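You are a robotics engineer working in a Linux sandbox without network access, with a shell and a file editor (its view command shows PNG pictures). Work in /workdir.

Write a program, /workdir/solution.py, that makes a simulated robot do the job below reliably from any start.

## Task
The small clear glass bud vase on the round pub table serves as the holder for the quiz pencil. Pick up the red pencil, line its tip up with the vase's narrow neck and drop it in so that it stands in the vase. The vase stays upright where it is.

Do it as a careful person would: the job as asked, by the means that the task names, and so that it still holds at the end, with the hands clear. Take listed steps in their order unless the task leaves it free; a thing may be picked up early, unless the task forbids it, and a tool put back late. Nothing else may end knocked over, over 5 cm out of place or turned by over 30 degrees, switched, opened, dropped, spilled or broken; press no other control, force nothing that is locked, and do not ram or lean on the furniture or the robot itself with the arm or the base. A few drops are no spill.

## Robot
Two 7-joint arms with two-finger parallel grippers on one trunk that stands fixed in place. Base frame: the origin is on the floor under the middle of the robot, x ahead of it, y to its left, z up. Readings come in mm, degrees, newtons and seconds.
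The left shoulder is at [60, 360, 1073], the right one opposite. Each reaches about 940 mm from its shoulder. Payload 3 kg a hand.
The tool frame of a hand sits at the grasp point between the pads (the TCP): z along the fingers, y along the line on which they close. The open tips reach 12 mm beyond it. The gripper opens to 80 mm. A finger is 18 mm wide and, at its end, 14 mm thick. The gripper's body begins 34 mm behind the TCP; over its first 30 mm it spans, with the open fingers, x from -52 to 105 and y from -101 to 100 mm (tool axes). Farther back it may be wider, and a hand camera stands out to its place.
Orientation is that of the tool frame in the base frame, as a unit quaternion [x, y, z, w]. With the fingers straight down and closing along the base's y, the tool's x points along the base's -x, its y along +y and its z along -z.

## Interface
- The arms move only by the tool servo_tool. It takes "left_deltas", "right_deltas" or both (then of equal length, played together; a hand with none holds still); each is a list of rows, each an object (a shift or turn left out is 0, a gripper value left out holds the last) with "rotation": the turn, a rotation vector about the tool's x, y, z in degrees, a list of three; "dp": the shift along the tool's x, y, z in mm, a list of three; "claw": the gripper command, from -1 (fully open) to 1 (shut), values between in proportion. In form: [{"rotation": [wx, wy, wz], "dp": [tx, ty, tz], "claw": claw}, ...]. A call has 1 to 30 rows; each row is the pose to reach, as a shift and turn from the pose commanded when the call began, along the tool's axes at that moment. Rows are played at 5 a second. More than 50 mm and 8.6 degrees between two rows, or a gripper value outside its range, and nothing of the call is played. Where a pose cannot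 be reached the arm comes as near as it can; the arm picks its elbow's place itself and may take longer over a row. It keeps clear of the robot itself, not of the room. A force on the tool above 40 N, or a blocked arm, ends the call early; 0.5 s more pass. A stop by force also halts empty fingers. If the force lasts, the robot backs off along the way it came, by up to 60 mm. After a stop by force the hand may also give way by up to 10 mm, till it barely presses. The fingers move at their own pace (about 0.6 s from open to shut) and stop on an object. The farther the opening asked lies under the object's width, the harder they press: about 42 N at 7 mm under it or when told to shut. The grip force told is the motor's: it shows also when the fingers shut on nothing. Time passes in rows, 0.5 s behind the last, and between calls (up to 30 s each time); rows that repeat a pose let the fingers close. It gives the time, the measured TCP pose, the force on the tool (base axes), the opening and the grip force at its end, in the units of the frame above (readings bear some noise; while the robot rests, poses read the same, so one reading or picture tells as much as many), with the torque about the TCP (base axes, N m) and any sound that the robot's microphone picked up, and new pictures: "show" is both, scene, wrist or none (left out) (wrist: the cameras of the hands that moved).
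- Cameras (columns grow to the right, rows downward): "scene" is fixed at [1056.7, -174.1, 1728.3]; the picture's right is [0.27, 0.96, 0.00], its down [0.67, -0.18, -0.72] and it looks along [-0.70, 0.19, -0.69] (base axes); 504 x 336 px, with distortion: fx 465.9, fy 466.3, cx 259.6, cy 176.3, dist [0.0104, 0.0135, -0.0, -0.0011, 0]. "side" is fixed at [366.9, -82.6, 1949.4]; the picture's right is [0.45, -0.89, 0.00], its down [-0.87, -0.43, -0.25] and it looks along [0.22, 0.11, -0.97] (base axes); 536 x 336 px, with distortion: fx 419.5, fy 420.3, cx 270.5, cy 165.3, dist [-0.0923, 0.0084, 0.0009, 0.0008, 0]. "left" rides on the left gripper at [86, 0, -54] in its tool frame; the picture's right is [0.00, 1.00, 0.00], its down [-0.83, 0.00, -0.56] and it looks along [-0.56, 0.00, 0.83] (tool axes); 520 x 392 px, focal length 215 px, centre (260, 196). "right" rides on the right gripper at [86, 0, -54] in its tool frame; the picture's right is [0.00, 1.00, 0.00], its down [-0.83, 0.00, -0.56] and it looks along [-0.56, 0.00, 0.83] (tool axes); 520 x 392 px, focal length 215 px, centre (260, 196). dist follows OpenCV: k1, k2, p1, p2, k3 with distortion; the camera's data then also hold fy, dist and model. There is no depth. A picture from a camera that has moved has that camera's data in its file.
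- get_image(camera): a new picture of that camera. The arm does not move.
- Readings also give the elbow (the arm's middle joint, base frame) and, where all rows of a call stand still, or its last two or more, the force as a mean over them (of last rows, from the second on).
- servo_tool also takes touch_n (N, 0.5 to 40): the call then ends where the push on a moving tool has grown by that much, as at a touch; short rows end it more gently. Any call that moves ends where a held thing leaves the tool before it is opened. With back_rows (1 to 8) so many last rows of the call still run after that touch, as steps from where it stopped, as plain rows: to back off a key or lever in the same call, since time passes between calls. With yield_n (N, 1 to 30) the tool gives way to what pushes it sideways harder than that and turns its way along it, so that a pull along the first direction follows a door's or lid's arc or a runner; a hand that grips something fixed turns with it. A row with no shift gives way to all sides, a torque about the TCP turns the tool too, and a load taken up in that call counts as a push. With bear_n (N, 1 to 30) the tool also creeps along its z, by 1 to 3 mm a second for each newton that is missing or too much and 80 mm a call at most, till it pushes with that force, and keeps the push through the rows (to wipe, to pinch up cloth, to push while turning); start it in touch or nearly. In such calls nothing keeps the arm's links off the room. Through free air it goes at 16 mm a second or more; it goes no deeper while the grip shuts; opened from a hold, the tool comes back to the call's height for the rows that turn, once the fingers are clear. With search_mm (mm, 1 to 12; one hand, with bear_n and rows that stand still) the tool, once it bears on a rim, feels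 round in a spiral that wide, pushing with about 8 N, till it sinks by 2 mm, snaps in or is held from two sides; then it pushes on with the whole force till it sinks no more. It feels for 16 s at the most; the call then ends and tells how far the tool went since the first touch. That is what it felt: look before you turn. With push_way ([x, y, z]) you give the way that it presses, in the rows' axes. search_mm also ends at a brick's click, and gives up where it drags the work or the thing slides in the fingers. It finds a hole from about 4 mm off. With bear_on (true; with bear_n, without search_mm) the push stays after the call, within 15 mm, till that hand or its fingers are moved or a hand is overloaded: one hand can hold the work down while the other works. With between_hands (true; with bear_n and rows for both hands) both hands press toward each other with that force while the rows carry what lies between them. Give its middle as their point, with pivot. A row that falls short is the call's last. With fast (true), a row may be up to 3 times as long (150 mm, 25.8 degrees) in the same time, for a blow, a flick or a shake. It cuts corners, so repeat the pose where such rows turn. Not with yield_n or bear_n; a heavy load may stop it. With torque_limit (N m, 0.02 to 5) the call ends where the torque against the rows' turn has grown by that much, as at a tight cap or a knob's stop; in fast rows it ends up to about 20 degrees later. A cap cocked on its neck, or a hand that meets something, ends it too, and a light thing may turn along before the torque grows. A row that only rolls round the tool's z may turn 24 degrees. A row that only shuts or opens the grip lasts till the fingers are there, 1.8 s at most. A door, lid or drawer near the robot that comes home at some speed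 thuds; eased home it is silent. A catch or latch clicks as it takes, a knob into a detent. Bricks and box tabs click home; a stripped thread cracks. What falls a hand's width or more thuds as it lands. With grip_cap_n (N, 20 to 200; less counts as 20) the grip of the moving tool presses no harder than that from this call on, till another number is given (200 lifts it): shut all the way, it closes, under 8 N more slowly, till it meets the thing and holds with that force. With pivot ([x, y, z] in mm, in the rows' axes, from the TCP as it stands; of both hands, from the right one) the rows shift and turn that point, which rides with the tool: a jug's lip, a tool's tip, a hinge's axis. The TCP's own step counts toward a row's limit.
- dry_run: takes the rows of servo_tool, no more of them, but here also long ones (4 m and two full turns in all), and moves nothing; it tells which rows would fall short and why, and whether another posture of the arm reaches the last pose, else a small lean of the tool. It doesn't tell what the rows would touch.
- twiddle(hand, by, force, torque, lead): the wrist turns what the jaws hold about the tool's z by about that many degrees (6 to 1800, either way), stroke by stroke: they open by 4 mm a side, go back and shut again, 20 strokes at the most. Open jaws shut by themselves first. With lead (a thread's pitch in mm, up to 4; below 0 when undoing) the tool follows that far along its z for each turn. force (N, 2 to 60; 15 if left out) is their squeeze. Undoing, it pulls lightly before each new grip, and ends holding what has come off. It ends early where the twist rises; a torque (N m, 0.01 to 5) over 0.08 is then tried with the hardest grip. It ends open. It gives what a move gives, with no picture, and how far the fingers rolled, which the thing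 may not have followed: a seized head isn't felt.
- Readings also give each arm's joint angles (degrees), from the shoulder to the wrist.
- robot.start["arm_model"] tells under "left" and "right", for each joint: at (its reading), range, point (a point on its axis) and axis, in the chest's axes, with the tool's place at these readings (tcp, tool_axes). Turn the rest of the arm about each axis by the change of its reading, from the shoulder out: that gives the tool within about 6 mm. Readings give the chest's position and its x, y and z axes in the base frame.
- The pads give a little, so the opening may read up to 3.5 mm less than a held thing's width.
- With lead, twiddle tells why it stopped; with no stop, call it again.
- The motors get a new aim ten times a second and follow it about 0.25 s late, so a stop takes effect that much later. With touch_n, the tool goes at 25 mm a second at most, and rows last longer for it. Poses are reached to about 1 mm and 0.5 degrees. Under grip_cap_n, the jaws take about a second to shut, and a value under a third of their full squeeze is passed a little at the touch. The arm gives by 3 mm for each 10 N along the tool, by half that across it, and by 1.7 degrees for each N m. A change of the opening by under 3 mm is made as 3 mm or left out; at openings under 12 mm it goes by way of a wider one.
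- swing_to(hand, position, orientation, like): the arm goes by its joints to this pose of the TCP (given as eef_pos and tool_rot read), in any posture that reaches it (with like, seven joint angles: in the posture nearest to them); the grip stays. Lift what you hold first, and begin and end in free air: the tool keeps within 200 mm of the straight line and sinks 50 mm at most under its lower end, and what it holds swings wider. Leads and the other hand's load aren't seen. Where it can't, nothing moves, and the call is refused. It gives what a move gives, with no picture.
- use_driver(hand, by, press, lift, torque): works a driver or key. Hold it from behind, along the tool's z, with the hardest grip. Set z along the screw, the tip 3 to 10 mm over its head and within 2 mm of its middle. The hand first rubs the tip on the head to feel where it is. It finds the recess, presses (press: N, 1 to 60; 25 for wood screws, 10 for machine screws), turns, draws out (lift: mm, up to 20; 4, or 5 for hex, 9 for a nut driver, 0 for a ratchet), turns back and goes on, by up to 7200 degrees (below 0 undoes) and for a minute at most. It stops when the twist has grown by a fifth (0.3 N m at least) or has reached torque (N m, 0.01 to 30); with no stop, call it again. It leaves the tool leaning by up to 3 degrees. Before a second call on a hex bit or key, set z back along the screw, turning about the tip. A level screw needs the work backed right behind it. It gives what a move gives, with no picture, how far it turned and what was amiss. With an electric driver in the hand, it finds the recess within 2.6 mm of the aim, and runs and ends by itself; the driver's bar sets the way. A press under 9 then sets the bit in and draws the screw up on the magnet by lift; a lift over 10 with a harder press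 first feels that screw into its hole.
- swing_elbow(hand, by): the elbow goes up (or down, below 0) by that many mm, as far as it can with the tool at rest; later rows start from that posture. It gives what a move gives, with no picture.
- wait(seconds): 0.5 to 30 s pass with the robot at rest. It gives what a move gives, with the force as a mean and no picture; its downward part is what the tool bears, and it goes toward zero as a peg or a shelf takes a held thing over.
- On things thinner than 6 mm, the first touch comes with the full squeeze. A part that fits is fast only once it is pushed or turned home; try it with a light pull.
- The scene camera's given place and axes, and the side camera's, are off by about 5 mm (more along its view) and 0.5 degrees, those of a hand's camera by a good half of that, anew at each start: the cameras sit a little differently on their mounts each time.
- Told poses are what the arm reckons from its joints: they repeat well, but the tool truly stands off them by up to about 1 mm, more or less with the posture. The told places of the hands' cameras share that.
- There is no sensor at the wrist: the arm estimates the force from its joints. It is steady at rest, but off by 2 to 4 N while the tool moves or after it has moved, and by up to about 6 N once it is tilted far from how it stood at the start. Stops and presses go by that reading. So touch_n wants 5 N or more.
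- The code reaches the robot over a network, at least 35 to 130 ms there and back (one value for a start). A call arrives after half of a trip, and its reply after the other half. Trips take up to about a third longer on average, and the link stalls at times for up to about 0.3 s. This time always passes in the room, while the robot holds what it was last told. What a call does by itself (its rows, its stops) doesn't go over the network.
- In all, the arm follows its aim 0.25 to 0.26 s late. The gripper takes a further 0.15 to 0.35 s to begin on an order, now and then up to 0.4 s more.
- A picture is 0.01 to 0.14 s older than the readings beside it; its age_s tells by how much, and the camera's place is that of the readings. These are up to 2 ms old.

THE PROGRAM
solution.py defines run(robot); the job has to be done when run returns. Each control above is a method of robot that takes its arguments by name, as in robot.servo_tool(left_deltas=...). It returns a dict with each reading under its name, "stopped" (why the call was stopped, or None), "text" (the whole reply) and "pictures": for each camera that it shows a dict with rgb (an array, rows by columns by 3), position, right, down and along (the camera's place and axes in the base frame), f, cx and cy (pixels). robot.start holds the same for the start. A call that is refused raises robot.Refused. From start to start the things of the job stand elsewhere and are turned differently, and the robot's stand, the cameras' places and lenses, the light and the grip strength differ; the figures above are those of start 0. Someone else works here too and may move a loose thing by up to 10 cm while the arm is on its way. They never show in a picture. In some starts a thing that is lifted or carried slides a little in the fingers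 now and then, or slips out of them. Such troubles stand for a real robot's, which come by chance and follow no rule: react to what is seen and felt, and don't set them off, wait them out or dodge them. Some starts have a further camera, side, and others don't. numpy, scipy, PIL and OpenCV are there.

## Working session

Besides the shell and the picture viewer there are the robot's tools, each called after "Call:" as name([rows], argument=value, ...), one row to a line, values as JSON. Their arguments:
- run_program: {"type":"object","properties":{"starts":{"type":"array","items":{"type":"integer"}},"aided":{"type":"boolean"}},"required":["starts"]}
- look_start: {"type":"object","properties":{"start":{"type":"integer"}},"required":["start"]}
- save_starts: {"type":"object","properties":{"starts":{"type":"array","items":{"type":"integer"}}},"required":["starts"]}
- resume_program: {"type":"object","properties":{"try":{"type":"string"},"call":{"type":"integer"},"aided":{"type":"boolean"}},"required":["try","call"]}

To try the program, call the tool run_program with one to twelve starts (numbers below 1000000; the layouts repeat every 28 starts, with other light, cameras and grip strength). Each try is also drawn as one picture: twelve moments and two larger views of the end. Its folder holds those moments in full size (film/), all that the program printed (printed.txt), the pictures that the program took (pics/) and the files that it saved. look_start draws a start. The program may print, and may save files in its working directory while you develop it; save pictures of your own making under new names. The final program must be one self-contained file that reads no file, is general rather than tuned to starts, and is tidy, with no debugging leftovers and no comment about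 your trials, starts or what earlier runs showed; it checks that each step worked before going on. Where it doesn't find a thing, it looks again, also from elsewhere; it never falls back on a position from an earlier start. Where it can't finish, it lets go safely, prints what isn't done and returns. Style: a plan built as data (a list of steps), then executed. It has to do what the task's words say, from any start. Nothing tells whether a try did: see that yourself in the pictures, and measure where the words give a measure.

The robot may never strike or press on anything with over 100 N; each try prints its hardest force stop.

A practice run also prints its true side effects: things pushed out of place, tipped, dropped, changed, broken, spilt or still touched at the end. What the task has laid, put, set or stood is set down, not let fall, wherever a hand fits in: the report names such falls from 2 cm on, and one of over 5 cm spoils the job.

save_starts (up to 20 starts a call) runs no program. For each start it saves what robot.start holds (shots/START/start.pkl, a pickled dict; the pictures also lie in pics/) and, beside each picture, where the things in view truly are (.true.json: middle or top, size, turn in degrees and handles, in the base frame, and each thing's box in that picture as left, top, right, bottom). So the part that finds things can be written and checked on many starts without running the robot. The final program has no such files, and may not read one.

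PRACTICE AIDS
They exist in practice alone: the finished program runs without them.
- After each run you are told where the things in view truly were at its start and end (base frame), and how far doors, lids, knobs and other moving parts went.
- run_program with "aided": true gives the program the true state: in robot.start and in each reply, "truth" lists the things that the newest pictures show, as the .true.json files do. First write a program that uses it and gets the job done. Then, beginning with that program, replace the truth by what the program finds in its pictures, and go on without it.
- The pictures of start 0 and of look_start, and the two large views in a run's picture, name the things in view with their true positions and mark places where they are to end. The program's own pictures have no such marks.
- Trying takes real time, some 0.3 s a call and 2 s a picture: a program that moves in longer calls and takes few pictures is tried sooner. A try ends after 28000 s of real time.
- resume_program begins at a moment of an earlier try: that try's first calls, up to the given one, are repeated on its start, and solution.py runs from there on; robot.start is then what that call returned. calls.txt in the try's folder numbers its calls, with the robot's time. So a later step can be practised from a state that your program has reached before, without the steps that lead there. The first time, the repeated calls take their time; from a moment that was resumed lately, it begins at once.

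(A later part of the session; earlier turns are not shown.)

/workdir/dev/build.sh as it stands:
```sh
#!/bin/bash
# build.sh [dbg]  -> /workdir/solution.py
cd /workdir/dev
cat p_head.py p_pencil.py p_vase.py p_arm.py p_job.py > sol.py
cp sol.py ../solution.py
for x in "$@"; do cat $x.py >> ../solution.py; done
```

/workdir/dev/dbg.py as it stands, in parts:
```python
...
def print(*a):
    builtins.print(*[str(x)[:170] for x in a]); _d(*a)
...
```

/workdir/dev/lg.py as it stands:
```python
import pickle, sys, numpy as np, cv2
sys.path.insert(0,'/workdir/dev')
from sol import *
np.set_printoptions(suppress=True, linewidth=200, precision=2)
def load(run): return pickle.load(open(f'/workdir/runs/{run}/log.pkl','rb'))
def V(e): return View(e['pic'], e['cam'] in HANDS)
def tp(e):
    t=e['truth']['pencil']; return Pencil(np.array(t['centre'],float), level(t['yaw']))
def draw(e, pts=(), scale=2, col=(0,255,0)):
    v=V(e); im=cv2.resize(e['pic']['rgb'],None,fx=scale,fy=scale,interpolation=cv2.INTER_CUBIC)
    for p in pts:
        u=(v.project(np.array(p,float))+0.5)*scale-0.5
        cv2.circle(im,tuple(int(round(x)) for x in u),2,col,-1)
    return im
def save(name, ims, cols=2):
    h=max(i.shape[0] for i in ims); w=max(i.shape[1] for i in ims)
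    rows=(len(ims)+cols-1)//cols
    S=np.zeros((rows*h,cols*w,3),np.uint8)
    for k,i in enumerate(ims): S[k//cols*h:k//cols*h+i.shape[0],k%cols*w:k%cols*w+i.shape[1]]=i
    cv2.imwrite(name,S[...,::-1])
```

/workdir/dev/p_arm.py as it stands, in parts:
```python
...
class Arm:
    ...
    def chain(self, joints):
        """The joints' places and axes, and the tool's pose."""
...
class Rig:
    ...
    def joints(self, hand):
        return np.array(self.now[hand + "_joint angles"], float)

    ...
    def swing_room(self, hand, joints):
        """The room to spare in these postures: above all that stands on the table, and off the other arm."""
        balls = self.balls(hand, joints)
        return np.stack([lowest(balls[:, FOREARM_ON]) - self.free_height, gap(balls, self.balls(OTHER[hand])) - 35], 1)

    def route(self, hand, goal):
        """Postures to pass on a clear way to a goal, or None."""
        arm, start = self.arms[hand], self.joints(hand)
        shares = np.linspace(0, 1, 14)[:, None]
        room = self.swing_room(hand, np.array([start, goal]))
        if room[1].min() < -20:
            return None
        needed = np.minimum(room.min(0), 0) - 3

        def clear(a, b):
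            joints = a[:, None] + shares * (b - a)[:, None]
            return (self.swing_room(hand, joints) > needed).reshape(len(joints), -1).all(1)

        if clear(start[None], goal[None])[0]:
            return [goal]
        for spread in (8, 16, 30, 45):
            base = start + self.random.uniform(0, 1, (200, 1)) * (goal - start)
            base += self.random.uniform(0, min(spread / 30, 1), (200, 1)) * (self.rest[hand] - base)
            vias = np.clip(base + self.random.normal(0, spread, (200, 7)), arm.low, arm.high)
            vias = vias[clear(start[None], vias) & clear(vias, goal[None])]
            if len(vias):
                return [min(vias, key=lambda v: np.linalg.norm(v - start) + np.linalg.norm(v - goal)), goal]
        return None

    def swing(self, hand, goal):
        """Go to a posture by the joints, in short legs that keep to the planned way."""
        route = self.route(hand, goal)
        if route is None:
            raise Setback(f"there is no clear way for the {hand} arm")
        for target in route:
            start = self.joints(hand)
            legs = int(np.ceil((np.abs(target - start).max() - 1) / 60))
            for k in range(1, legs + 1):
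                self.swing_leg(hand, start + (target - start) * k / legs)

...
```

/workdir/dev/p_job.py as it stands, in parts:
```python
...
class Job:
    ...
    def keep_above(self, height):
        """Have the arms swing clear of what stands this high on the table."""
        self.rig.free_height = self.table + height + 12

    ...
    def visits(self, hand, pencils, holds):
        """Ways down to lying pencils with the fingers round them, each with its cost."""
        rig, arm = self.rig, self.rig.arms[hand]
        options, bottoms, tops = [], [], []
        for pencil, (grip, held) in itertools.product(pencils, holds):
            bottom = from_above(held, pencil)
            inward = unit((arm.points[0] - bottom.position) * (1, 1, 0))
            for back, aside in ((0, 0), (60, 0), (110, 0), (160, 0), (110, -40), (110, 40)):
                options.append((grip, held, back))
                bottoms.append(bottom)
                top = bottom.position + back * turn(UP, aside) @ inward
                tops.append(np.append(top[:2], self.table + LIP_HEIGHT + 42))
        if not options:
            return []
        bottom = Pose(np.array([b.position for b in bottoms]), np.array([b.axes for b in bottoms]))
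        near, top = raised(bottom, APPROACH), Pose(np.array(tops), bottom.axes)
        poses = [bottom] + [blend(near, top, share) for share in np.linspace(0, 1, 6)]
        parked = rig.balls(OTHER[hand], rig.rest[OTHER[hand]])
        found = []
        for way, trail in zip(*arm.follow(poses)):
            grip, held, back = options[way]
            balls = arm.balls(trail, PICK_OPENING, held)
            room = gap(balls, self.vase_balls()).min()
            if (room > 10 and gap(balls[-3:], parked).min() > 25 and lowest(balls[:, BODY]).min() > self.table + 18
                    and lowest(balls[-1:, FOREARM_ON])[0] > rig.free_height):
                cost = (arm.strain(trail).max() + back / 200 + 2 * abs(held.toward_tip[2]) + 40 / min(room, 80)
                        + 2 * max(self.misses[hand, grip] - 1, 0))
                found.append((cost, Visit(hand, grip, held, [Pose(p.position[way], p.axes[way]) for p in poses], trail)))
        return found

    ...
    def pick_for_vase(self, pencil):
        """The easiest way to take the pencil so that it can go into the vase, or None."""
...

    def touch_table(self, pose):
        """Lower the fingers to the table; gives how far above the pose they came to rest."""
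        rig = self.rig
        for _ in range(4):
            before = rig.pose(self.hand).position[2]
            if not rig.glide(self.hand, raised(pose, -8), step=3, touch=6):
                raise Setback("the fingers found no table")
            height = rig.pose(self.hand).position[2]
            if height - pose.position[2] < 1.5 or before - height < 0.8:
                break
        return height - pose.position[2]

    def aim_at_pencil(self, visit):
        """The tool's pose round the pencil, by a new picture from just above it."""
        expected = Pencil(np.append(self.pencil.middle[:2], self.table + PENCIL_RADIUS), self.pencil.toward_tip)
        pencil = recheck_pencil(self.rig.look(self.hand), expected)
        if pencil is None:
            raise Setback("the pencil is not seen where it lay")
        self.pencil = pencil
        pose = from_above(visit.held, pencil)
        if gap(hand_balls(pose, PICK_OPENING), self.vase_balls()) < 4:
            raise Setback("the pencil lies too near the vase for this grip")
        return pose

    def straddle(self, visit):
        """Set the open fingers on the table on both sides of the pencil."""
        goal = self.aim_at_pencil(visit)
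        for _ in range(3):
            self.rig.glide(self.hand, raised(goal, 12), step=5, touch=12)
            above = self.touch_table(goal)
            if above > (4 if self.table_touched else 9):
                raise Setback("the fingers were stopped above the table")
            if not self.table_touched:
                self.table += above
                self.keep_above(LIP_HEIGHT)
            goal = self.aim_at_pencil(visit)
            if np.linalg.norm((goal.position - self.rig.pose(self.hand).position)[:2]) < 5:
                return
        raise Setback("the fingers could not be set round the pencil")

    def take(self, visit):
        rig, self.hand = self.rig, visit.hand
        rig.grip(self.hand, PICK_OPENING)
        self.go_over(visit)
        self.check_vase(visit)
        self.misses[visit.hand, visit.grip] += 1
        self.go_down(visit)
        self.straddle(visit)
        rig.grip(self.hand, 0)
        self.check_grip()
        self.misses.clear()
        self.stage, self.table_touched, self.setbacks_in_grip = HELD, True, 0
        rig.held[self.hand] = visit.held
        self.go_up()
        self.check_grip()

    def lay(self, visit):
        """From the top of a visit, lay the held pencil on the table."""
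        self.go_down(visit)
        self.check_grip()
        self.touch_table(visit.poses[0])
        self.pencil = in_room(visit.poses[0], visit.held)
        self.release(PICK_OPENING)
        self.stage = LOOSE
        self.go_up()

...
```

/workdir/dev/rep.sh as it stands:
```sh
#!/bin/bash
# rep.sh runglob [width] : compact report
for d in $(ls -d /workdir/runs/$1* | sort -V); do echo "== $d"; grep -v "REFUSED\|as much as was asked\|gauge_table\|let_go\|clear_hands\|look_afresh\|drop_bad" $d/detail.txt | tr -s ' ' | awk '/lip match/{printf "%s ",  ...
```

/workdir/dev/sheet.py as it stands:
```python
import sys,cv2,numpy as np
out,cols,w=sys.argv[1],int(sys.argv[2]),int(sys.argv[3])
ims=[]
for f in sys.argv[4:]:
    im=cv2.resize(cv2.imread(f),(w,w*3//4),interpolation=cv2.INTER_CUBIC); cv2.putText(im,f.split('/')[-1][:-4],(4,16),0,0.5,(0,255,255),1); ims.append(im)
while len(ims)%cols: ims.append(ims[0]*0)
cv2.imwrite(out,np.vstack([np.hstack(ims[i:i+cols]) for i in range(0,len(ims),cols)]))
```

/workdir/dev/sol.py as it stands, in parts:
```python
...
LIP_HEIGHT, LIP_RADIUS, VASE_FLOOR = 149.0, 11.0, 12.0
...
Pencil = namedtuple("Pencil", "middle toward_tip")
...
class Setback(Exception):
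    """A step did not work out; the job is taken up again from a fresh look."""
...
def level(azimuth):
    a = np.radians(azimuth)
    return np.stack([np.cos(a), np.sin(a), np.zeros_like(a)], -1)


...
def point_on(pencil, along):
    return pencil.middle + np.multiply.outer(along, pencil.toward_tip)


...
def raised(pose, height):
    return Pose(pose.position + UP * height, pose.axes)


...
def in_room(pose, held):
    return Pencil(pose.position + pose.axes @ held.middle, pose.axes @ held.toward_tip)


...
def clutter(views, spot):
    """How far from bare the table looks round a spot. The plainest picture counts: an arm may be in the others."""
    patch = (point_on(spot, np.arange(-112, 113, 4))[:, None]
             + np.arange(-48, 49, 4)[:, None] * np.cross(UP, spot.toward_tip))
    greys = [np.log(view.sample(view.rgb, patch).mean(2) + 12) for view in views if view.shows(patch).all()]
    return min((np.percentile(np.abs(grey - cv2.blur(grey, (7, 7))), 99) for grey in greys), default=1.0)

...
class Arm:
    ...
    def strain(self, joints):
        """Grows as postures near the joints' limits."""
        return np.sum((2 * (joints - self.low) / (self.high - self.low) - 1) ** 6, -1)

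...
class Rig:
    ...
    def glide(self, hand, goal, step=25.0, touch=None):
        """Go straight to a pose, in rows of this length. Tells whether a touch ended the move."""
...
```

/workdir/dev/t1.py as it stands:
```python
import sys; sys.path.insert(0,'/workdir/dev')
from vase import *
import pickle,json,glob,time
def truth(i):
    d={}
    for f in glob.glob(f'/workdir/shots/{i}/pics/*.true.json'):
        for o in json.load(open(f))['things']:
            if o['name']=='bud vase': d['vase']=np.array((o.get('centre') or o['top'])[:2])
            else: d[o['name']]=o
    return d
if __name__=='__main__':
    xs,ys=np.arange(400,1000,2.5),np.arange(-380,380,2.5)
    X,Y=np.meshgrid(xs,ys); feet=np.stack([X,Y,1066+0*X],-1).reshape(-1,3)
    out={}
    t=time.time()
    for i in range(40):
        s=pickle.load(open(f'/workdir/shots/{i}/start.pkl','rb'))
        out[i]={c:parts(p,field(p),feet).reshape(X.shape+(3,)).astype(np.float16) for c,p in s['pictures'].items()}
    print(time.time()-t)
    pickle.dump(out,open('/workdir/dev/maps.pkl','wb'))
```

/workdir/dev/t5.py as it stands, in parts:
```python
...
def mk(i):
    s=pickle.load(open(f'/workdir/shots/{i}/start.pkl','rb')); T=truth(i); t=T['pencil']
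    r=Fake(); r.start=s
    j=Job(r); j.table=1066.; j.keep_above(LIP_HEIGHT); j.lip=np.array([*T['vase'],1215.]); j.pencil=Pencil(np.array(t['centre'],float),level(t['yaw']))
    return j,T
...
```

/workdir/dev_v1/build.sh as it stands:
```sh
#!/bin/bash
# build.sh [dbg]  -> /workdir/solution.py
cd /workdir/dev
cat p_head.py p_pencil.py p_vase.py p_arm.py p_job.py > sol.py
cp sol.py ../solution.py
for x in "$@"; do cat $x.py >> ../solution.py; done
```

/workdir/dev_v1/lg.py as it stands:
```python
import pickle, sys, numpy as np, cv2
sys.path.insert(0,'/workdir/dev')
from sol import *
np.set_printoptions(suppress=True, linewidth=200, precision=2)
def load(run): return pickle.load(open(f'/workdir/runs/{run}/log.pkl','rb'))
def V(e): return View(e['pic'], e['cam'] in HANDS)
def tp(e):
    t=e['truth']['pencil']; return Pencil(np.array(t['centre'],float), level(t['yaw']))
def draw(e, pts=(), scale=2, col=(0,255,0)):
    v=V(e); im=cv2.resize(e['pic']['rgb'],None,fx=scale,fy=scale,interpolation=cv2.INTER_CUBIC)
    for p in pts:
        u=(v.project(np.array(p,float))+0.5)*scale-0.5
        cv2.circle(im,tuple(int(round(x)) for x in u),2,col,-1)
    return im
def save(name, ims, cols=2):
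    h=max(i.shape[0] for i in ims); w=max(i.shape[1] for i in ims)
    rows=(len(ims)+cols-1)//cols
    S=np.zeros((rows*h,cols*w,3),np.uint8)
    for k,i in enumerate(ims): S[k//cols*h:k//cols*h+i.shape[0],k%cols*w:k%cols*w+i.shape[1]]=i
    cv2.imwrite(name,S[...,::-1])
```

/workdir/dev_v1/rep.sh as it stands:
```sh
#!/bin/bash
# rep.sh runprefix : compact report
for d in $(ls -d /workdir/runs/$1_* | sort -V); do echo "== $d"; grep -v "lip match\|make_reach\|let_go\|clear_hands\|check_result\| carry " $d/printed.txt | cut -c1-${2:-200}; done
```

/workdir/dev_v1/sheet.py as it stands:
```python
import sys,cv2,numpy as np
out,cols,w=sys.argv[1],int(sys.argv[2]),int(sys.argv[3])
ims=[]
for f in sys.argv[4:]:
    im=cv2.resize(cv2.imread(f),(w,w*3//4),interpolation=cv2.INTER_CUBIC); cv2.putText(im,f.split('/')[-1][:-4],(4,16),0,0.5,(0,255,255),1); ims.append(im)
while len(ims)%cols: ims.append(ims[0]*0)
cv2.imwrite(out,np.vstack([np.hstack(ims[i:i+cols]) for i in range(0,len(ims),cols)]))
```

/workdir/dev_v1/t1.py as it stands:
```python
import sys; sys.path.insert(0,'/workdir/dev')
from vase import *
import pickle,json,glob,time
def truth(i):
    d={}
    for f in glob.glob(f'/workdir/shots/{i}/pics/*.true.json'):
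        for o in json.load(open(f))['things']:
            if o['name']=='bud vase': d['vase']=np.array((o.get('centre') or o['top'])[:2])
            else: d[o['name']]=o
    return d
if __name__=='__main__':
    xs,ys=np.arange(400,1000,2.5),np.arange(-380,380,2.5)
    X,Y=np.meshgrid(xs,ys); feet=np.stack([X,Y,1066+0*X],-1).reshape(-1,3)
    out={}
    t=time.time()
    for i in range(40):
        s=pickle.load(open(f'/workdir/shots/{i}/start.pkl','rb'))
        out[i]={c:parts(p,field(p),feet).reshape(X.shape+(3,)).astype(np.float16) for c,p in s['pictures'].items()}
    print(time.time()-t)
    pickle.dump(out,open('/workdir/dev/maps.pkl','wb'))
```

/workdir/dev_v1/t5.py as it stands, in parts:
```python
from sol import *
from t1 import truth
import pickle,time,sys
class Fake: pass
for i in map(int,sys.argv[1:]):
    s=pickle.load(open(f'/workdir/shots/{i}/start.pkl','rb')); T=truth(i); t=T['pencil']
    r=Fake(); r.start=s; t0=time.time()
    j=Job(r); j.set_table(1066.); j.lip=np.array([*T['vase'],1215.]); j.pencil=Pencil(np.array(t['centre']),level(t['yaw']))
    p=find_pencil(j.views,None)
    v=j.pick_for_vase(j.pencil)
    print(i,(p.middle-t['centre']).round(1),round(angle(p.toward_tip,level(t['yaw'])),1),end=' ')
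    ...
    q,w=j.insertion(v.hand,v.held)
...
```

```bash
cd /workdir/dev; cat > t7.py <<'EOF'
from t5 import *
bare=[];on=[]
for i in range(28):
    j,T=mk(i)
    for x,y,h in itertools.product((620,680),(-120,-40,40,120),(-50,0,50)):
        spot=Pencil(np.array([x,y,1069.8]),level(h)); al=np.linspace(-86,86,9)
        if np.linalg.norm((point_on(spot,al)-j.lip)[:,:2],axis=1).min()>140 and np.linalg.norm(point_on(spot,al)[:,None]-point_on(j.pencil,al),axis=2).min()>70: bare.append(clutter(j.views,spot))
    if 'marker' in T:
        c=T['marker']['centre']; on+=[clutter(j.views,Pencil(np.array([c[0]+dx,c[1],1069.8]),level(h))) for dx,h in((0,0),(-100,0),(-30,50))]
print(np.percentile(bare,[0,10,50,75,90,100]).round(2),np.percentile(on,[0,10,50,90,100]).round(2))
EOF
python3 t7.py
```

```text
[0.09 0.11 0.12 0.14 0.15 0.18] [0.18 0.43 0.56 0.65 0.72]
```

```bash
cd /workdir/dev; python3 - <<'EOF'
s=open('p_arm.py').read()
a=s.index('    def route'); b=s.index('    def swing(self')
s=s[:a]+'''    def stray(self, hand, ways):
        """How far a held pencil leaves the track between the ends of each way, which is known to be over the table."""
        if self.held[hand] is None:
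            return np.zeros(len(ways))
        places = in_room(self.arms[hand].chain(ways.reshape(-1, 7))[2], self.held[hand]).middle
        places = places[:, :2].reshape(len(ways), -1, 1, 2)
        track = np.linspace(places[0, 0, 0], places[0, -1, 0], 12)
        return np.maximum(np.linalg.norm(places - track, axis=3).min(2).max(1) - 40, 0)

    def route(self, hand, goal):
        """Postures to pass on a clear way to a goal, or None."""
        arm, start = self.arms[hand], self.joints(hand)
        room = self.swing_room(hand, np.array([start, goal]))
        if room[1].min() < -20:
            return None
        needed = np.minimum(room.min(0), 0) - 3
        spread = self.random.uniform(3, 45, (2000, 1))
        vias = start + self.random.uniform(0, 1, spread.shape) * (goal - start)
        vias += self.random.uniform(0, np.minimum(spread / 30, 1)) * (self.rest[hand] - vias)
        vias = np.clip(vias + self.random.normal(0, spread, vias.shape), arm.low, arm.high)
        vias[0] = (start + goal) / 2
        ways = np.concatenate([np.linspace(start, vias, 12, axis=1), np.linspace(vias, goal, 12, axis=1)], 1)
        cost = np.linalg.norm(np.diff(ways, axis=1), axis=2).sum(1) + 2 * self.stray(hand, ways)
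        for batch in np.split(np.argsort(cost), [1, *range(50, len(ways), 150)]):
            clear = (self.swing_room(hand, ways[batch]) > needed).reshape(len(batch), -1).all(1)
            if clear.any():
                best = batch[np.argmax(clear)]
                return [vias[best], goal] if best else [goal]
        return None

'''+s[b:]
s=s.replace('''        route = self.route(hand, goal)
        if route is None:''','''        route = self.route(hand, goal) if np.abs(goal - self.joints(hand)).max() > 1 else []
        if route is None:''')
open('p_arm.py','w').write(s)
EOF
./build.sh dbg; export OMP_NUM_THREADS=1; (python3 t5.py 0 1 2 3 7 8 11 12 > /tmp/a.txt &  python3 t5.py 13 14 17 20 22 26 27 > /tmp/b.txt; wait); cat /tmp/a.txt /tmp/b.txt
```

```text
0 2.5 left (-62.0, 1, 0) edge (2, 148, 291, 100) az [20. 90.] [190. 190.] 2.4
1 1.2 right (-62.0, -1, 0) edge (2, 129, 339, 231) az [-90. -20.] [230. 280.] 1.8
2 0.2 right (-62.0, -1, -22) edge (2, 96, 291, 94) az [-20. -90.] [190. 190.] 2.3
3 -2.2 right (-62.0, -1, 0) edge (2, 87, 291, 137) az [-100.  -40.] [230. 190.] 2.2
7 0.3 left (-62.0, -1, 0) edge (2, 75, 291, 82) az [20. 80.] [280. 230.] 2.1
8 3.6 right (-62.0, 1, 12) edge (2, 89, 291, 87) az [ -30. -100.] [190. 190.] 1.8
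11 -1.0 left (-62.0, -1, 0) edge (1, 80, 291, 134) az [ 30. 100.] [190. 190.] 2.4
12 -1.5 left (-62.0, -1, 0) edge (1, -75, 298, 130) az [ 40. 110.] [190. 190.] 2.3
13 -3.0 RELOC left (30, 1, 0) [620. 120.] (1, 150, 182, 7) left (-62.0, 1, 0) edge (2, 150, 291, 87) az [100.  30.] [190. 190.] 4.2
14 0.4 left (-62.0, 1, 0) edge (2, 34, 291, 91) az [ 30. 100.] [190. 190.] 2.3
17 1.7 left (-62.0, -1, -12) edge (2, 154, 321, 257) az [ 30. 100.] [190. 190.] 2.0
20 -2.3 left (-62.0, 1, 0) edge (2, 68, 291, 88) az [20. 90.] [190. 190.] 2.1
22 1.1 right (-62.0, 1, 0) edge (2, 42, 291, 86) az [-70. -20.] [280. 280.] 1.7
26 0.4 right (-62.0, -1, 0) edge (2, 97, 291, 94) az [ -30. -100.] [190. 230.] 2.6
27 0.6 left (-62.0, 1, 22) edge (2, 183, 291, 71) az [ 50. 110.] [190. 190.] 2.3
```

```bash
cd /workdir/dev; python3 - <<'EOF'
from t5 import *
for i in (12,14,22,20,7):
    j,T=mk(i); v=j.pick_for_vase(j.pencil)
    print(i,j.pencil.middle,T['pencil']['yaw'],j.lip,v.poses[0].position.round(),v.poses[-1].position.round(), j.rig.now['chest position'])
EOF
python3 sheet.py a.png 2 600 ../shots/12/pics/000_scene.png ../shots/14/pics/000_scene.png
```

```text
12 [ 390.  136. 1070.] -67.0 [ 636. -135. 1215.] [ 366.  193. 1079.] [ 366.  193. 1257.] [-0.0, -0.0, 1072.9]
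14 [ 489.  -61. 1070.] 37.0 [ 675. -121. 1215.] [ 439.  -98. 1079.] [ 439.  -98. 1257.] [-0.2, 0.0, 1073.1]
22 [ 513. -125. 1070.] -34.0 [ 848. -177. 1215.] [ 462.  -90. 1079.] [ 462.  -90. 1257.] [-0.0, -0.2, 1073.1]
20 [ 545.  152. 1070.] 140.0 [ 674.  -25. 1215.] [ 592.  112. 1079.] [ 592.  112. 1257.] [0.1, 0.0, 1073.0]
7 [ 527.   43. 1070.] -18.0 [ 798.   21. 1215.] [ 468.   62. 1079.] [ 468.   62. 1257.] [0.0, -0.1, 1072.9]
```

View /workdir/dev/a.png

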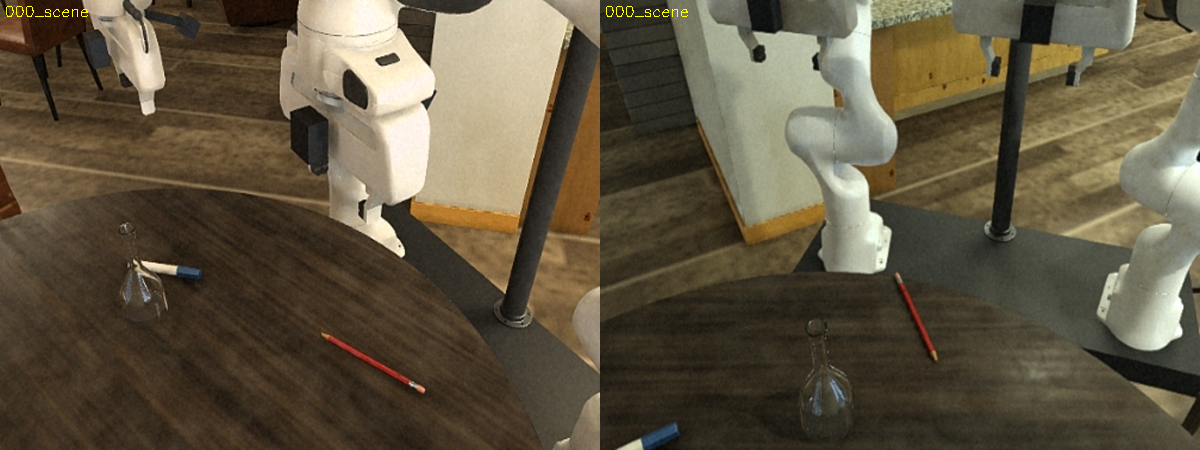

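```bash
cd /workdir/dev; python3 - <<'EOF'
s=open('p_job.py').read()
s=s.replace("for back, aside in ((0, 0), (60, 0), (110, 0), (160, 0), (110, -40), (110, 40)):","for back, aside in ((-110, 0), (-55, 0), (0, 0), (60, 0), (110, 0), (160, 0), (110, -40), (110, 40)):")
s=s.replace('''                cost = (arm.strain(trail).max() + back / 200 + 2 * abs(held.toward_tip[2]) + 40 / min(room, 80)
                        + 2 * max(self.misses[hand, grip] - 1, 0))
''','''                near_edge = max(560 - top.position[way, 0], 0)
                cost = (arm.strain(trail).max() + abs(back) / 200 + near_edge / 100 + 40 / min(room, 80)
                        + 2 * abs(held.toward_tip[2]) + 2 * max(self.misses[hand, grip] - 1, 0))
''')
a=s.index('    def touch_table'); b=s.index('    def aim_at_pencil')
s=s[:a]+'''    def touch_table(self, pose):
        """Lower the fingers to the table; gives how far above the pose they met it, or None if they did not."""
        rig = self.rig
        for _ in range(4):
            before = rig.pose(self.hand).position[2]
            if not rig.glide(self.hand, raised(pose, -8), step=3, touch=6):
                return None
            height = rig.pose(self.hand).position[2]
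            if height - pose.position[2] < 1.5 or before - height < 0.8:
                break
        return height - pose.position[2]

'''+s[b:]
a=s.index('    def straddle'); b=s.index('    def take(')
s=s[:a]+'''    def straddle(self, visit):
        """Set the open fingers down on both sides of the pencil; gives its place in the hand."""
        rig = self.rig
        goal = self.aim_at_pencil(visit)
        for _ in range(3):
            rig.glide(self.hand, raised(goal, 12), step=5, touch=12)
            above = self.touch_table(goal)  # None where the pencil's end juts over the table's edge
            if above is not None and above > (4 if self.table_touched else 9):
                raise Setback("the fingers were stopped above the table")
            if above is not None and not self.table_touched:
                self.table += above
                self.keep_above(LIP_HEIGHT)
            goal, pose = self.aim_at_pencil(visit), rig.pose(self.hand)
            offset = goal.position - pose.position
            if np.linalg.norm(offset[:2]) < 5:
                return Pencil(visit.held.middle + offset @ pose.axes * (1, 0, 1), visit.held.toward_tip)
        raise Setback("the fingers could not be set round the pencil")

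'''+s[b:]
s=s.replace('''        self.straddle(visit)
''','''        held = self.straddle(visit)
''').replace("rig.held[self.hand] = visit.held","rig.held[self.hand] = held")
s=s.replace('''        self.touch_table(visit.poses[0])
''','''        if self.touch_table(visit.poses[0]) is None:
            raise Setback("there is no table under the pencil")
''')
open('p_job.py','w').write(s)
EOF
./build.sh dbg; python3 t5.py 14 12
```

```text
14 0.4 right (-62.0, -1, 0) edge (2, 130, 291, 92) az [-100.  -40.] [230. 190.] 2.1
12 -1.5 left (-62.0, -1, 0) edge (1, 30, 291, 128) az [ 40. 110.] [190. 190.] 1.8
```

Call:
run_program(starts=[2,4,7,8,9,10], aided=true)

```text
start 2: the program ran to its end; ended at 99 s after 71 calls; force stops 0; side effects: none; picture: runs/009_start2/film.png
truly, at the start (base frame, mm): pencil middle [696.0, -64.0, 1070.0], turned -59.0 degrees; bud vase top [547.0, -6.0, 1078.0], turned 63.0 degrees; bud vase middle [547.0, -6.0, 1141.0], turned 63.0 degrees
truly, at the end (base frame, mm): pencil middle [547.0, -7.0, 1165.0], turned 151.0 degrees; bud vase top [547.0, -6.0, 1078.0], turned 63.0 degrees
Done: the pencil stands in the vase.

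start 4: the program ran to its end; ended at 142 s after 100 calls; force stops 0; side effects: none; picture: runs/009_start4/film.png
truly, at the start (base frame, mm): pencil middle [644.0, -47.0, 1070.0], turned -101.0 degrees; bud vase top [816.0, -6.0, 1078.0], turned 71.0 degrees
truly, at the end (base frame, mm): pencil middle [817.0, -6.0, 1165.0], turned -172.0 degrees; bud vase top [816.0, -6.0, 1078.0], turned 71.0 degrees
Could not lower the pencil into the vase: a force stopped it on its way down
Done: the pencil stands in the vase.

start 7: the program ran to its end; ended at 95 s after 65 calls; force stops 0; side effects: none; picture: runs/009_start7/film.png
truly, at the start (base frame, mm): pencil middle [527.0, 43.0, 1070.0], turned -18.0 degrees; bud vase top [798.0, 21.0, 1078.0], turned -158.0 degrees; marker middle [757.0, -304.0, 1075.0], turned -135.0 degrees; bud vase middle [798.0, 21.0, 1141.0], turned -158.0 degrees
truly, at the end (base frame, mm): pencil middle [798.0, 22.0, 1165.0], turned -167.0 degrees; bud vase top [798.0, 21.0, 1078.0], turned -158.0 degrees
Done: the pencil stands in the vase.

start 8: the program ran to its end; ended at 164 s after 103 calls; force stops 0; side effects: none; picture: runs/009_start8/film.png
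truly, at the start (base frame, mm): pencil middle [619.0, -95.0, 1070.0], turned -136.0 degrees; bud vase top [571.0, -45.0, 1078.0], turned 173.0 degrees; bud vase middle [571.0, -45.0, 1141.0], turned 173.0 degrees; marker middle [827.0, -304.0, 1075.0], turned -135.0 degrees
truly, at the end (base frame, mm): pencil middle [572.0, -46.0, 1164.0], turned 53.0 degrees; bud vase top [571.0, -45.0, 1078.0], turned 173.0 degrees
Could not pick up the pencil: the pencil is not seen where it lay
Done: the pencil stands in the vase.

start 9: the program ran to its end; ended at 95 s after 60 calls; force stops 0; side effects: none; picture: runs/009_start9/film.png
truly, at the start (base frame, mm): pencil middle [627.0, 216.0, 1070.0], turned 30.0 degrees; bud vase top [806.0, -68.0, 1078.0], turned 27.0 degrees; marker middle [757.0, -233.0, 1075.0], turned -135.0 degrees; bud vase middle [806.0, -68.0, 1141.0], turned 27.0 degrees
truly, at the end (base frame, mm): pencil middle [806.0, -67.0, 1164.0], turned -86.0 degrees; bud vase top [806.0, -68.0, 1078.0], turned 27.0 degrees
Done: the pencil stands in the vase.

start 10: the program ran to its end; ended at 217 s after 146 calls; force stops 0; side effects: none; picture: runs/009_start10/film.png
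truly, at the start (base frame, mm): pencil middle [747.0, 103.0, 1070.0], turned -92.0 degrees; bud vase top [856.0, -35.0, 1078.0], turned 102.0 degrees
truly, at the end (base frame, mm): pencil middle [856.0, -35.0, 1164.0], turned 105.0 degrees; bud vase top [856.0, -35.0, 1078.0], turned 102.0 degrees
Could not pick up the pencil: the pencil is not seen where it lay
Could not lower the pencil into the vase: a force stopped it on its way down
Done: the pencil stands in the vase.
```

```bash
cd /workdir; dev/rep.sh 009_start4 190 | head -30; dev/rep.sh 009_start10 190; dev/rep.sh 009_start8 190 | head -14
```

```text
== /workdir/runs/009_start4
0.25 0.24 [ 6 t=11 cpu 4] find_vase None loose table 1064.8 lip [ 818.3 -4.4 1213.8] pencil False None
[ 6 t=11 cpu 0] find_lying_pencil None loose table 1064.8 lip [ 818.3 -4.4 1213.8] pencil [ 642.4 -53.1 1068.6] None
[ 6 t=11 cpu 1] bring_into_reach None loose table 1064.8 lip [ 818.3 -4.4 1213.8] pencil [ 642.4 -53.1 1068.6] Grip(at=-62.0, camera_side=-1, lean=0)
0.22 [ 22 t=36 cpu 1] pick_up left held table 1066.4 lip [ 818.3 -4.4 1213.8] pencil [ 641.1 -48.2 1070.2] Grip(at=-62.0, camera_side=-1, lean=0)
[ 28 t=51 cpu 1] carry left held table 1066.4 lip [ 818.3 -4.4 1213.8] pencil [ 641.1 -48.2 1070.2] Grip(at=-62.0, camera_side=-1, lean=0)
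0.25 0.29  measure 32 [5.2 0.9] held [-61.1 1.6 9.1] [-0.2 -0.6] true p-v [ 3. 2. 142.] tilt 90 est [ 3.6 1.9 140.2]
0.28 0.24  measure 37 [1.4 0.5] held [-61.8 0.8 9.2] [-0.2 -1. ] true p-v [ -2. 0. 114.] tilt 91 est [ -0.4 -0.1 111.4]
[ 37 t=60 cpu 1] line_up left held table 1066.4 lip [ 814.3 -7.3 1216.3] pencil [ 641.1 -48.2 1070.2] Grip(at=-62.0, camera_side=-1, lean=0)
 measure 42 [0.9 0.5] held [-61.8 1.8 8.6] [ 0. -0.6] true p-v [-1. 0. 76.] tilt 91 est [-1. 0.4 74.3]
0.14 [ 44 t=68 cpu 0] lower left held table 1066.4 lip [ 814.3 -7.3 1216.3] pencil [ 641.1 -48.2 1070.2] Grip(at=-62.0, camera_side=-1, lean=0)
Could not lower the pencil into the vase: a force stopped it on its way down
[ 45 t=71 cpu 0] get_clear left held table 1066.4 lip [ 814.3 -7.3 1216.3] pencil [ 641.1 -48.2 1070.2] Grip(at=-62.0, camera_side=-1, lean=0)
0.31 0.26 [ 55 t=80 cpu 1] find_vase left held table 1066.4 lip [ 813.5 -6.5 1216. ] pencil [ 641.1 -48.2 1070.2] Grip(at=-62.0, camera_side=-1, lean=0)
[ 59 t=88 cpu 1] carry left held table 1066.4 lip [ 813.5 -6.5 1216. ] pencil [ 641.1 -48.2 1070.2] Grip(at=-62.0, camera_side=-1, lean=0)
0.22 0.28  measure 63 [1.2 0.3] held [-61.1 1.8 9.3] [ 0. -1.1] true p-v [ -1. 1. 144.] tilt 90 est [ 0.3 0.5 142.2]
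0.29 0.24  measure 68 [2. 0.5] held [-61. 1.4 8.7] [-0.3 -1.2] true p-v [ -2. 0. 113.] tilt 90 est [ -0.5 0.9 111.3]
0.21 0.29  measure 72 [0.9 0.5] held [-61.3 1.9 8.6] [-0.2 -1.6] true p-v [ -1. 0. 114.] tilt 91 est [ 0.4 0.3 111.5]
[ 72 t=100 cpu 1] line_up left held table 1066.4 lip [ 813.6 -7.9 1217.5] pencil [ 641.1 -48.2 1070.2] Grip(at=-62.0, camera_side=-1, lean=0)
 measure 78 [1.2 0.9] held [-61.3 2.7 8.1] [ 0. -0.7] true p-v [ 0. -1. 76.] tilt 91 est [-0.3 -0.2 73.7]
0.20  measure 83 [1. 0.2] held [-61.3 1.7 8.2] [-0. -0.7] true p-v [ 0. -1. 29.] tilt 91 est [ 0.9 0.2 25.8]
0.08 0.15 [ 86 t=116 cpu 0] lower left held table 1066.4 lip [ 813.6 -7.9 1217.5] pencil [ 641.1 -48.2 1070.2] Grip(at=-62.0, camera_side=-1, lean=0)
[ 97 t=137 cpu 1] check_result left standing table 1066.4 lip [ 813.6 -7.9 1217.5] pencil [ 641.1 -48.2 1070.2] Grip(at=-62.0, camera_side=-1, lean=0)
Done: the pencil stands in the vase.
== /workdir/runs/009_start10
0.18 0.20 [ 6 t=12 cpu 4] find_vase None loose table 1066.7 lip [ 853.4 -36.5 1215.7] pencil False None
[ 6 t=12 cpu 0] find_lying_pencil None loose table 1066.7 lip [ 853.4 -36.5 1215.7] pencil [ 744.8 99.6 1070.5] None
0.20 0.20 [ 33 t=63 cpu 6] bring_into_reach left loose table 1066.4 lip [ 853.4 -36.5 1215.7] pencil [ 620. 120. 1070.5] Grip(at=-62.0, camera_side=1, lean=0)
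[ 40 t=76 cpu 1] pick_up right loose table 1066.4 lip [ 853.4 -36.5 1215.7] pencil [ 620. 120. 1070.5] Grip(at=-62.0, camera_side=1, lean=0)
Could not pick up the pencil: the pencil is not seen where it lay
[ 41 t=79 cpu 0] get_clear right loose table 1066.4 lip [ 853.4 -36.5 1215.7] pencil [ 620. 120. 1070.5] Grip(at=-62.0, camera_side=1, lean=0)
0.17 0.17 [ 52 t=90 cpu 1] find_vase right loose table 1066.4 lip [ 853.4 -36.6 1216.1] pencil [ 620. 120. 1070.5] Grip(at=-62.0, camera_side=1, lean=0)
[ 52 t=90 cpu 0] find_lying_pencil right loose table 1066.4 lip [ 853.4 -36.6 1216.1] pencil [ 598.3 133.9 1070.2] Grip(at=-62.0, camera_side=1, lean=0)
[ 52 t=90 cpu 1] bring_into_reach right loose table 1066.4 lip [ 853.4 -36.6 1216.1] pencil [ 598.3 133.9 1070.2] Grip(at=-62.0, camera_side=1, lean=0)
 PENCIL 61 105.5 [603.0, 136.0, 1070.0] -> [601.0, 134.0, 1070.0] -50.0 36
[ 63 t=110 cpu 0] pick_up right held table 1066.4 lip [ 853.4 -36.6 1216.1] pencil [ 598.8 135.7 1070.2] Grip(at=-62.0, camera_side=1, lean=0)
[ 67 t=118 cpu 1] carry right held table 1066.4 lip [ 853.4 -36.6 1216.1] pencil [ 598.8 135.7 1070.2] Grip(at=-62.0, camera_side=1, lean=0)
0.20 0.29  measure 71 [4.3 0.4] held [63.3 -6.1 8.7] [-0.1 0.8] true p-v [ -3. -2. 139.] tilt 90 est [ -2.6 -4.5 138.1]
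0.23 0.17  measure 76 [5.6 0.3] held [64.2 -5.3 9.1] [-0.1 0.6] true p-v [ 0. 3. 114.] tilt 90 est [ -1.1 4.8 116.6]
0.18 0.25  measure 80 [7.1 0.5] held [64.6 -6.4 8.8] [-0.1 0.5] true p-v [ 1. -2. 109.] tilt 90 est [ 4.3 -5.1 103.4]
0.28 0.22  measure 85 [3.2 0.2] held [63.3 -5.2 9. ] [-0.1 0.5] true p-v [ -3. 3. 118.] tilt 90 est [ -3.3 1.7 116.4]
0.22 0.26  measure 90 [0.7 0.4] held [64.4 -6. 9.1] [-0.1 0.6] true p-v [ 0. 2. 113.] tilt 90 est [ 0.6 -0.5 111.5]
[ 90 t=140 cpu 1] line_up right held table 1066.4 lip [ 860.7 -36.6 1216.5] pencil [ 598.8 135.7 1070.2] Grip(at=-62.0, camera_side=1, lean=0)
 measure 96 [1.5 0.3] held [64.4 -6.9 8.9] [-0.1 0.5] true p-v [ 0. 2. 76.] tilt 90 est [ 1. -0.6 74.4]
0.21 [ 98 t=149 cpu 0] lower right held table 1066.4 lip [ 860.7 -36.6 1216.5] pencil [ 598.8 135.7 1070.2] Grip(at=-62.0, camera_side=1, lean=0)
Could not lower the pencil into the vase: a force stopped it on its way down
[ 99 t=152 cpu 0] get_clear right held table 1066.4 lip [ 860.7 -36.6 1216.5] pencil [ 598.8 135.7 1070.2] Grip(at=-62.0, camera_side=1, lean=0)
0.19 0.29 [108 t=161 cpu 1] find_vase right held table 1066.4 lip [ 860.9 -35.9 1215. ] pencil [ 598.8 135.7 1070.2] Grip(at=-62.0, camera_side=1, lean=0)
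[112 t=168 cpu 1] carry right held table 1066.4 lip [ 860.9 -35.9 1215. ] pencil [ 598.8 135.7 1070.2] Grip(at=-62.0, camera_side=1, lean=0)
0.22 0.30  measure 116 [3.1 0.6] held [55.1 -5.5 9.4] [-0.2 1.1] true p-v [ 0. 4. 150.] tilt 90 est [ -0.7 2.1 150.9]
0.25 0.17  measure 121 [1.4 0.2] held [56. -5.9 9.3] [-0.1 1.1] true p-v [ 0. 2. 112.] tilt 90 est [ -0.2 1. 111.7]
[121 t=179 cpu 1] line_up right held table 1066.4 lip [ 861.2 -37.9 1214.8] pencil [ 598.8 135.7 1070.2] Grip(at=-62.0, camera_side=1, lean=0)
 measure 126 [0.8 0.3] held [56. -6.9 9.1] [-0.1 1.1] true p-v [ 0. 2. 74.] tilt 90 est [ 0.4 0.2 74.3]
0.15  measure 132 [2.4 0.7] held [55.7 -5.4 10. ] [-0. 0.6] true p-v [ 0. 1. 25.] tilt 89 est [-0.8 2.2 26.1]
0.19 [135 t=196 cpu 0] lower right held table 1066.4 lip [ 861.2 -37.9 1214.8] pencil [ 598.8 135.7 1070.2] Grip(at=-62.0, camera_side=1, lean=0)
[144 t=212 cpu 1] check_result right standing table 1066.4 lip [ 861.2 -37.9 1214.8] pencil [ 598.8 135.7 1070.2] Grip(at=-62.0, camera_side=1, lean=0)
Done: the pencil stands in the vase.
== /workdir/runs/009_start8
0.27 0.38 [ 5 t=9 cpu 4] find_vase None loose table 1067.7 lip [ 575.8 -45.4 1216.7] pencil False None
[ 5 t=9 cpu 0] find_lying_pencil None loose table 1067.7 lip [ 575.8 -45.4 1216.7] pencil [ 618.8 -98.5 1071.5] None
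[ 5 t=9 cpu 1] bring_into_reach None loose table 1067.7 lip [ 575.8 -45.4 1216.7] pencil [ 618.8 -98.5 1071.5] Grip(at=-62.0, camera_side=1, lean=12)
0.25  PENCIL 12 23.5 [619.0, -95.0, 1070.0] -> [591.0, -136.0, 1070.0] -136.0 0
[ 13 t=24 cpu 1] pick_up right loose table 1067.7 lip [ 575.8 -45.4 1216.7] pencil [ 618.8 -98.5 1071.5] Grip(at=-62.0, camera_side=1, lean=12)
Could not pick up the pencil: the pencil is not seen where it lay
[ 14 t=26 cpu 0] get_clear right loose table 1067.7 lip [ 575.8 -45.4 1216.7] pencil [ 618.8 -98.5 1071.5] Grip(at=-62.0, camera_side=1, lean=12)
0.29 0.40 [ 26 t=40 cpu 1] find_vase right loose table 1068.1 lip [ 575.7 -46. 1217.1] pencil [ 618.8 -98.5 1071.5] Grip(at=-62.0, camera_side=1, lean=12)
[ 26 t=40 cpu 0] find_lying_pencil right loose table 1068.1 lip [ 575.7 -46. 1217.1] pencil [ 591.4 -140.5 1071.9] Grip(at=-62.0, camera_side=1, lean=12)
0.20 [ 47 t=81 cpu 5] bring_into_reach right loose table 1065.5 lip [ 575.7 -46. 1217.1] pencil [ 620. 120. 1071.9] Grip(at=-62.0, camera_side=-1, lean=0)
0.30 [ 61 t=104 cpu 1] pick_up left held table 1065.5 lip [ 575.7 -46. 1217.1] pencil [ 618.5 127.5 1069.3] Grip(at=-62.0, camera_side=-1, lean=0)
[ 65 t=114 cpu 1] carry left held table 1065.5 lip [ 575.7 -46. 1217.1] pencil [ 618.5 127.5 1069.3] Grip(at=-62.0, camera_side=-1, lean=0)
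0.28 0.41  measure 69 [5.6 0.6] held [-61.8 -1.7 14. ] [0. 0.6] true p-v [ 5. 0. 144.] tilt 90 est [ 5.4 1.8 142.7]
```

```bash
cd /workdir; for r in 009_start4 009_start10 009_start7 009_start9 009_start2 009_start8; do echo $r; grep " stop " runs/$r/detail.txt | tr -s ' ' | sed 's/the push.*asked//' | cut -c1-260; done; cd dev; python3 - <<'EOF'
from lg import *
for run,a,b in(('009_start4',38,50),('009_start10',92,104)):
    for e in load(run):
        if a<=e['n']<=b: h=e['hand']; print(run,e['n'],e['cam'],e['now'][h+'_eef_pos'],e['now'][h+'_contact_force'],e['now'][h+'_torque'],e['now'][h+'_width'],e['now'][h+'_finger_force'],e['truth']['pencil']['centre'],e['truth']['bud vase']['centre'],e['truth']['bud vase']['tilt'])
EOF
```

```text
009_start4
 stop 17 stopped in row 6 (left hand): the force on the tool changed by as much as was asked; the commanded pose now lies on the row's line [652.5, 12.9, 1078.9] [762.0, -105.1, 1298.0] [-0.2, -1.7, 2.5] [0.7, 0.3, 0.4]
 stop 18 stopped in row 3 (left hand): the force on the tool changed by as much as was asked; the commanded pose now lies on the row's line [652.4, 12.8, 1078.9] [762.0, -105.1, 1298.0] [-0.2, -0.7, 2.0] [0.2, 0.1, 0.8]
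 stop 44 stopped in row 3 (left hand): the force on the tool changed by as much as was asked; the commanded pose now lies on the row's line [810.1, 1.4, 1332.5] [797.6, -121.6, 1312.3] [-0.4, -1.1, 2.3] [0.9, 1.1, -1.1]
009_start10
 stop 17 stopped in row 7 (left hand): the force on the tool changed by as much as was asked; the commanded pose now lies on the row's line [745.6, 101.8, 1078.8] [808.6, -96.1, 1290.0] [1.4, -1.0, 0.3] [3.0, 2.1, -2.0]
 stop 20 stopped in row 7 (left hand): the force on the tool changed by as much as was asked; the commanded pose now lies on the row's line [744.6, 79.7, 1078.9] [808.6, -96.1, 1290.0] [1.1, -0.4, 1.6] [2.4, 2.2, -2.8]
 stop 30 stopped in row 13 (left hand): the force on the tool changed by as much as was asked; the commanded pose now lies on the row's lin [619.5, 119.7, 1078.7] [808.8, -96.3, 1290.1] [2.4, -0.6, 2.1] [3.6, 1.6, -2.3]
 stop 59 stopped in row 7 (right hand): the force on the tool changed by as much as was asked; the commanded pose now lies on the row's lin [409.9, 360.0, 1383.3] [559.5, 183.4, 1078.7] [0.9, -0.3, -0.2] [1.5, -0.8, 1.1]
 stop 98 stopped in row 4 (right hand): the force on the tool changed by as much as was asked; the commanded pose now lies on the row's lin [746.3, 72.6, 1351.4] [849.4, -39.3, 1331.8] [2.1, -3.4, -0.7] [4.3, 2.7, -4.5]
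009_start7
 stop 16 stopped in row 6 (left hand): the force on the tool changed by as much as was asked; the commanded pose now lies on the row's line [471.0, 57.0, 1078.8] [772.3, -50.7, 1287.8] [-1.2, 1.2, 1.9] [0.1, -0.7, -1.8]
 stop 17 stopped in row 3 (left hand): the force on the tool changed by as much as was asked; the commanded pose now lies on the row's line [470.9, 57.0, 1078.8] [772.3, -50.7, 1287.8] [-0.5, 0.1, 2.5] [0.4, -1.3, -2.6]
009_start9
 stop 18 stopped in row 7 (left hand): the force on the tool changed by as much as was asked; the commanded pose now lies on the row's line [572.6, 185.2, 1078.8] [765.9, -125.0, 1291.0] [-1.3, 0.1, -0.5] [1.0, 0.8, 0.2]
009_start2
 stop 14 stopped in row 7 (right hand): the force on the tool changed by as much as was asked; the commanded pose now lies on the row's lin [433.1, 9.0, 1301.0] [663.0, -16.2, 1081.5] [0.8, 1.6, 0.5] [1.2, 0.6, 5.5]
009_start8
 stop 35 stopped in row 7 (right hand): the force on the tool changed by as much as was asked; the commanded pose now lies on the row's lin [592.5, 26.3, 1290.9] [541.7, -184.1, 1078.0] [3.0, -0.3, 0.0] [-1.9, 0.5, 1.5]
 stop 44 stopped in row 13 (right hand): the force on the tool changed by as much as was asked; the commanded pose now lies on the row's li [410.9, 359.1, 1382.5] [658.7, 73.7, 1078.6] [1.1, 0.4, 0.4] [-1.3, 1.0, 3.3]
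 stop 57 stopped in row 6 (left hand): the force on the tool changed by as much as was asked; the commanded pose now lies on the row's line [578.6, 175.1, 1078.8] [561.3, -72.2, 1317.6] [1.6, -0.7, 1.9] [-2.0, 0.0, -1.3]
009_start4 40 right [810.3, 2.5, 1351.8] [-0.3, -1.6, 1.5] [0.45, 0.15, 0.52] 6.5 31.0 [815.0, -6.0, 1291.0] [816.0, -6.0, 1141.0] 0
009_start4 42 right [810.2, 2.5, 1352.2] [-0.3, -2.0, 0.5] [0.43, 0.11, 0.44] 6.5 31.0 [815.0, -6.0, 1291.0] [816.0, -6.0, 1141.0] 0
009_start4 48 scene [811.6, 0.7, 1409.6] [0.3, -2.0, 1.9] [0.55, 0.08, 0.53] 6.5 30.8 [816.0, -7.0, 1349.0] [816.0, -6.0, 1141.0] 0
009_start4 49 side [811.6, 0.7, 1409.6] [0.3, -2.0, 1.9] [0.55, 0.08, 0.53] 6.5 30.8 [816.0, -7.0, 1349.0] [816.0, -6.0, 1141.0] 0
009_start4 50 right [811.6, 0.7, 1409.6] [0.3, -2.0, 1.9] [0.55, 0.08, 0.53] 6.5 30.8 [816.0, -7.0, 1349.0] [816.0, -6.0, 1141.0] 0
009_start10 94 left [850.9, -39.3, 1355.4] [4.0, 3.4, -2.6] [0.12, -0.01, 0.0] 6.7 25.1 [856.0, -33.0, 1291.0] [856.0, -35.0, 1141.0] 0
009_start10 96 left [850.9, -39.2, 1355.3] [4.3, 3.0, -3.7] [0.21, -0.15, -0.01] 6.7 25.0 [856.0, -33.0, 1291.0] [856.0, -35.0, 1141.0] 0
009_start10 101 scene [850.7, -38.9, 1412.2] [4.0, 3.4, -3.9] [0.44, -0.15, -0.08] 6.7 25.3 [856.0, -32.0, 1356.0] [856.0, -35.0, 1141.0] 0
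009_start10 102 side [850.7, -38.9, 1412.2] [4.0, 3.4, -3.9] [0.44, -0.15, -0.08] 6.7 25.3 [856.0, -32.0, 1356.0] [856.0, -35.0, 1141.0] 0
009_start10 103 left [850.7, -38.9, 1412.2] [4.0, 3.4, -3.9] [0.44, -0.15, -0.08] 6.7 25.3 [856.0, -32.0, 1356.0] [856.0, -35.0, 1141.0] 0
```

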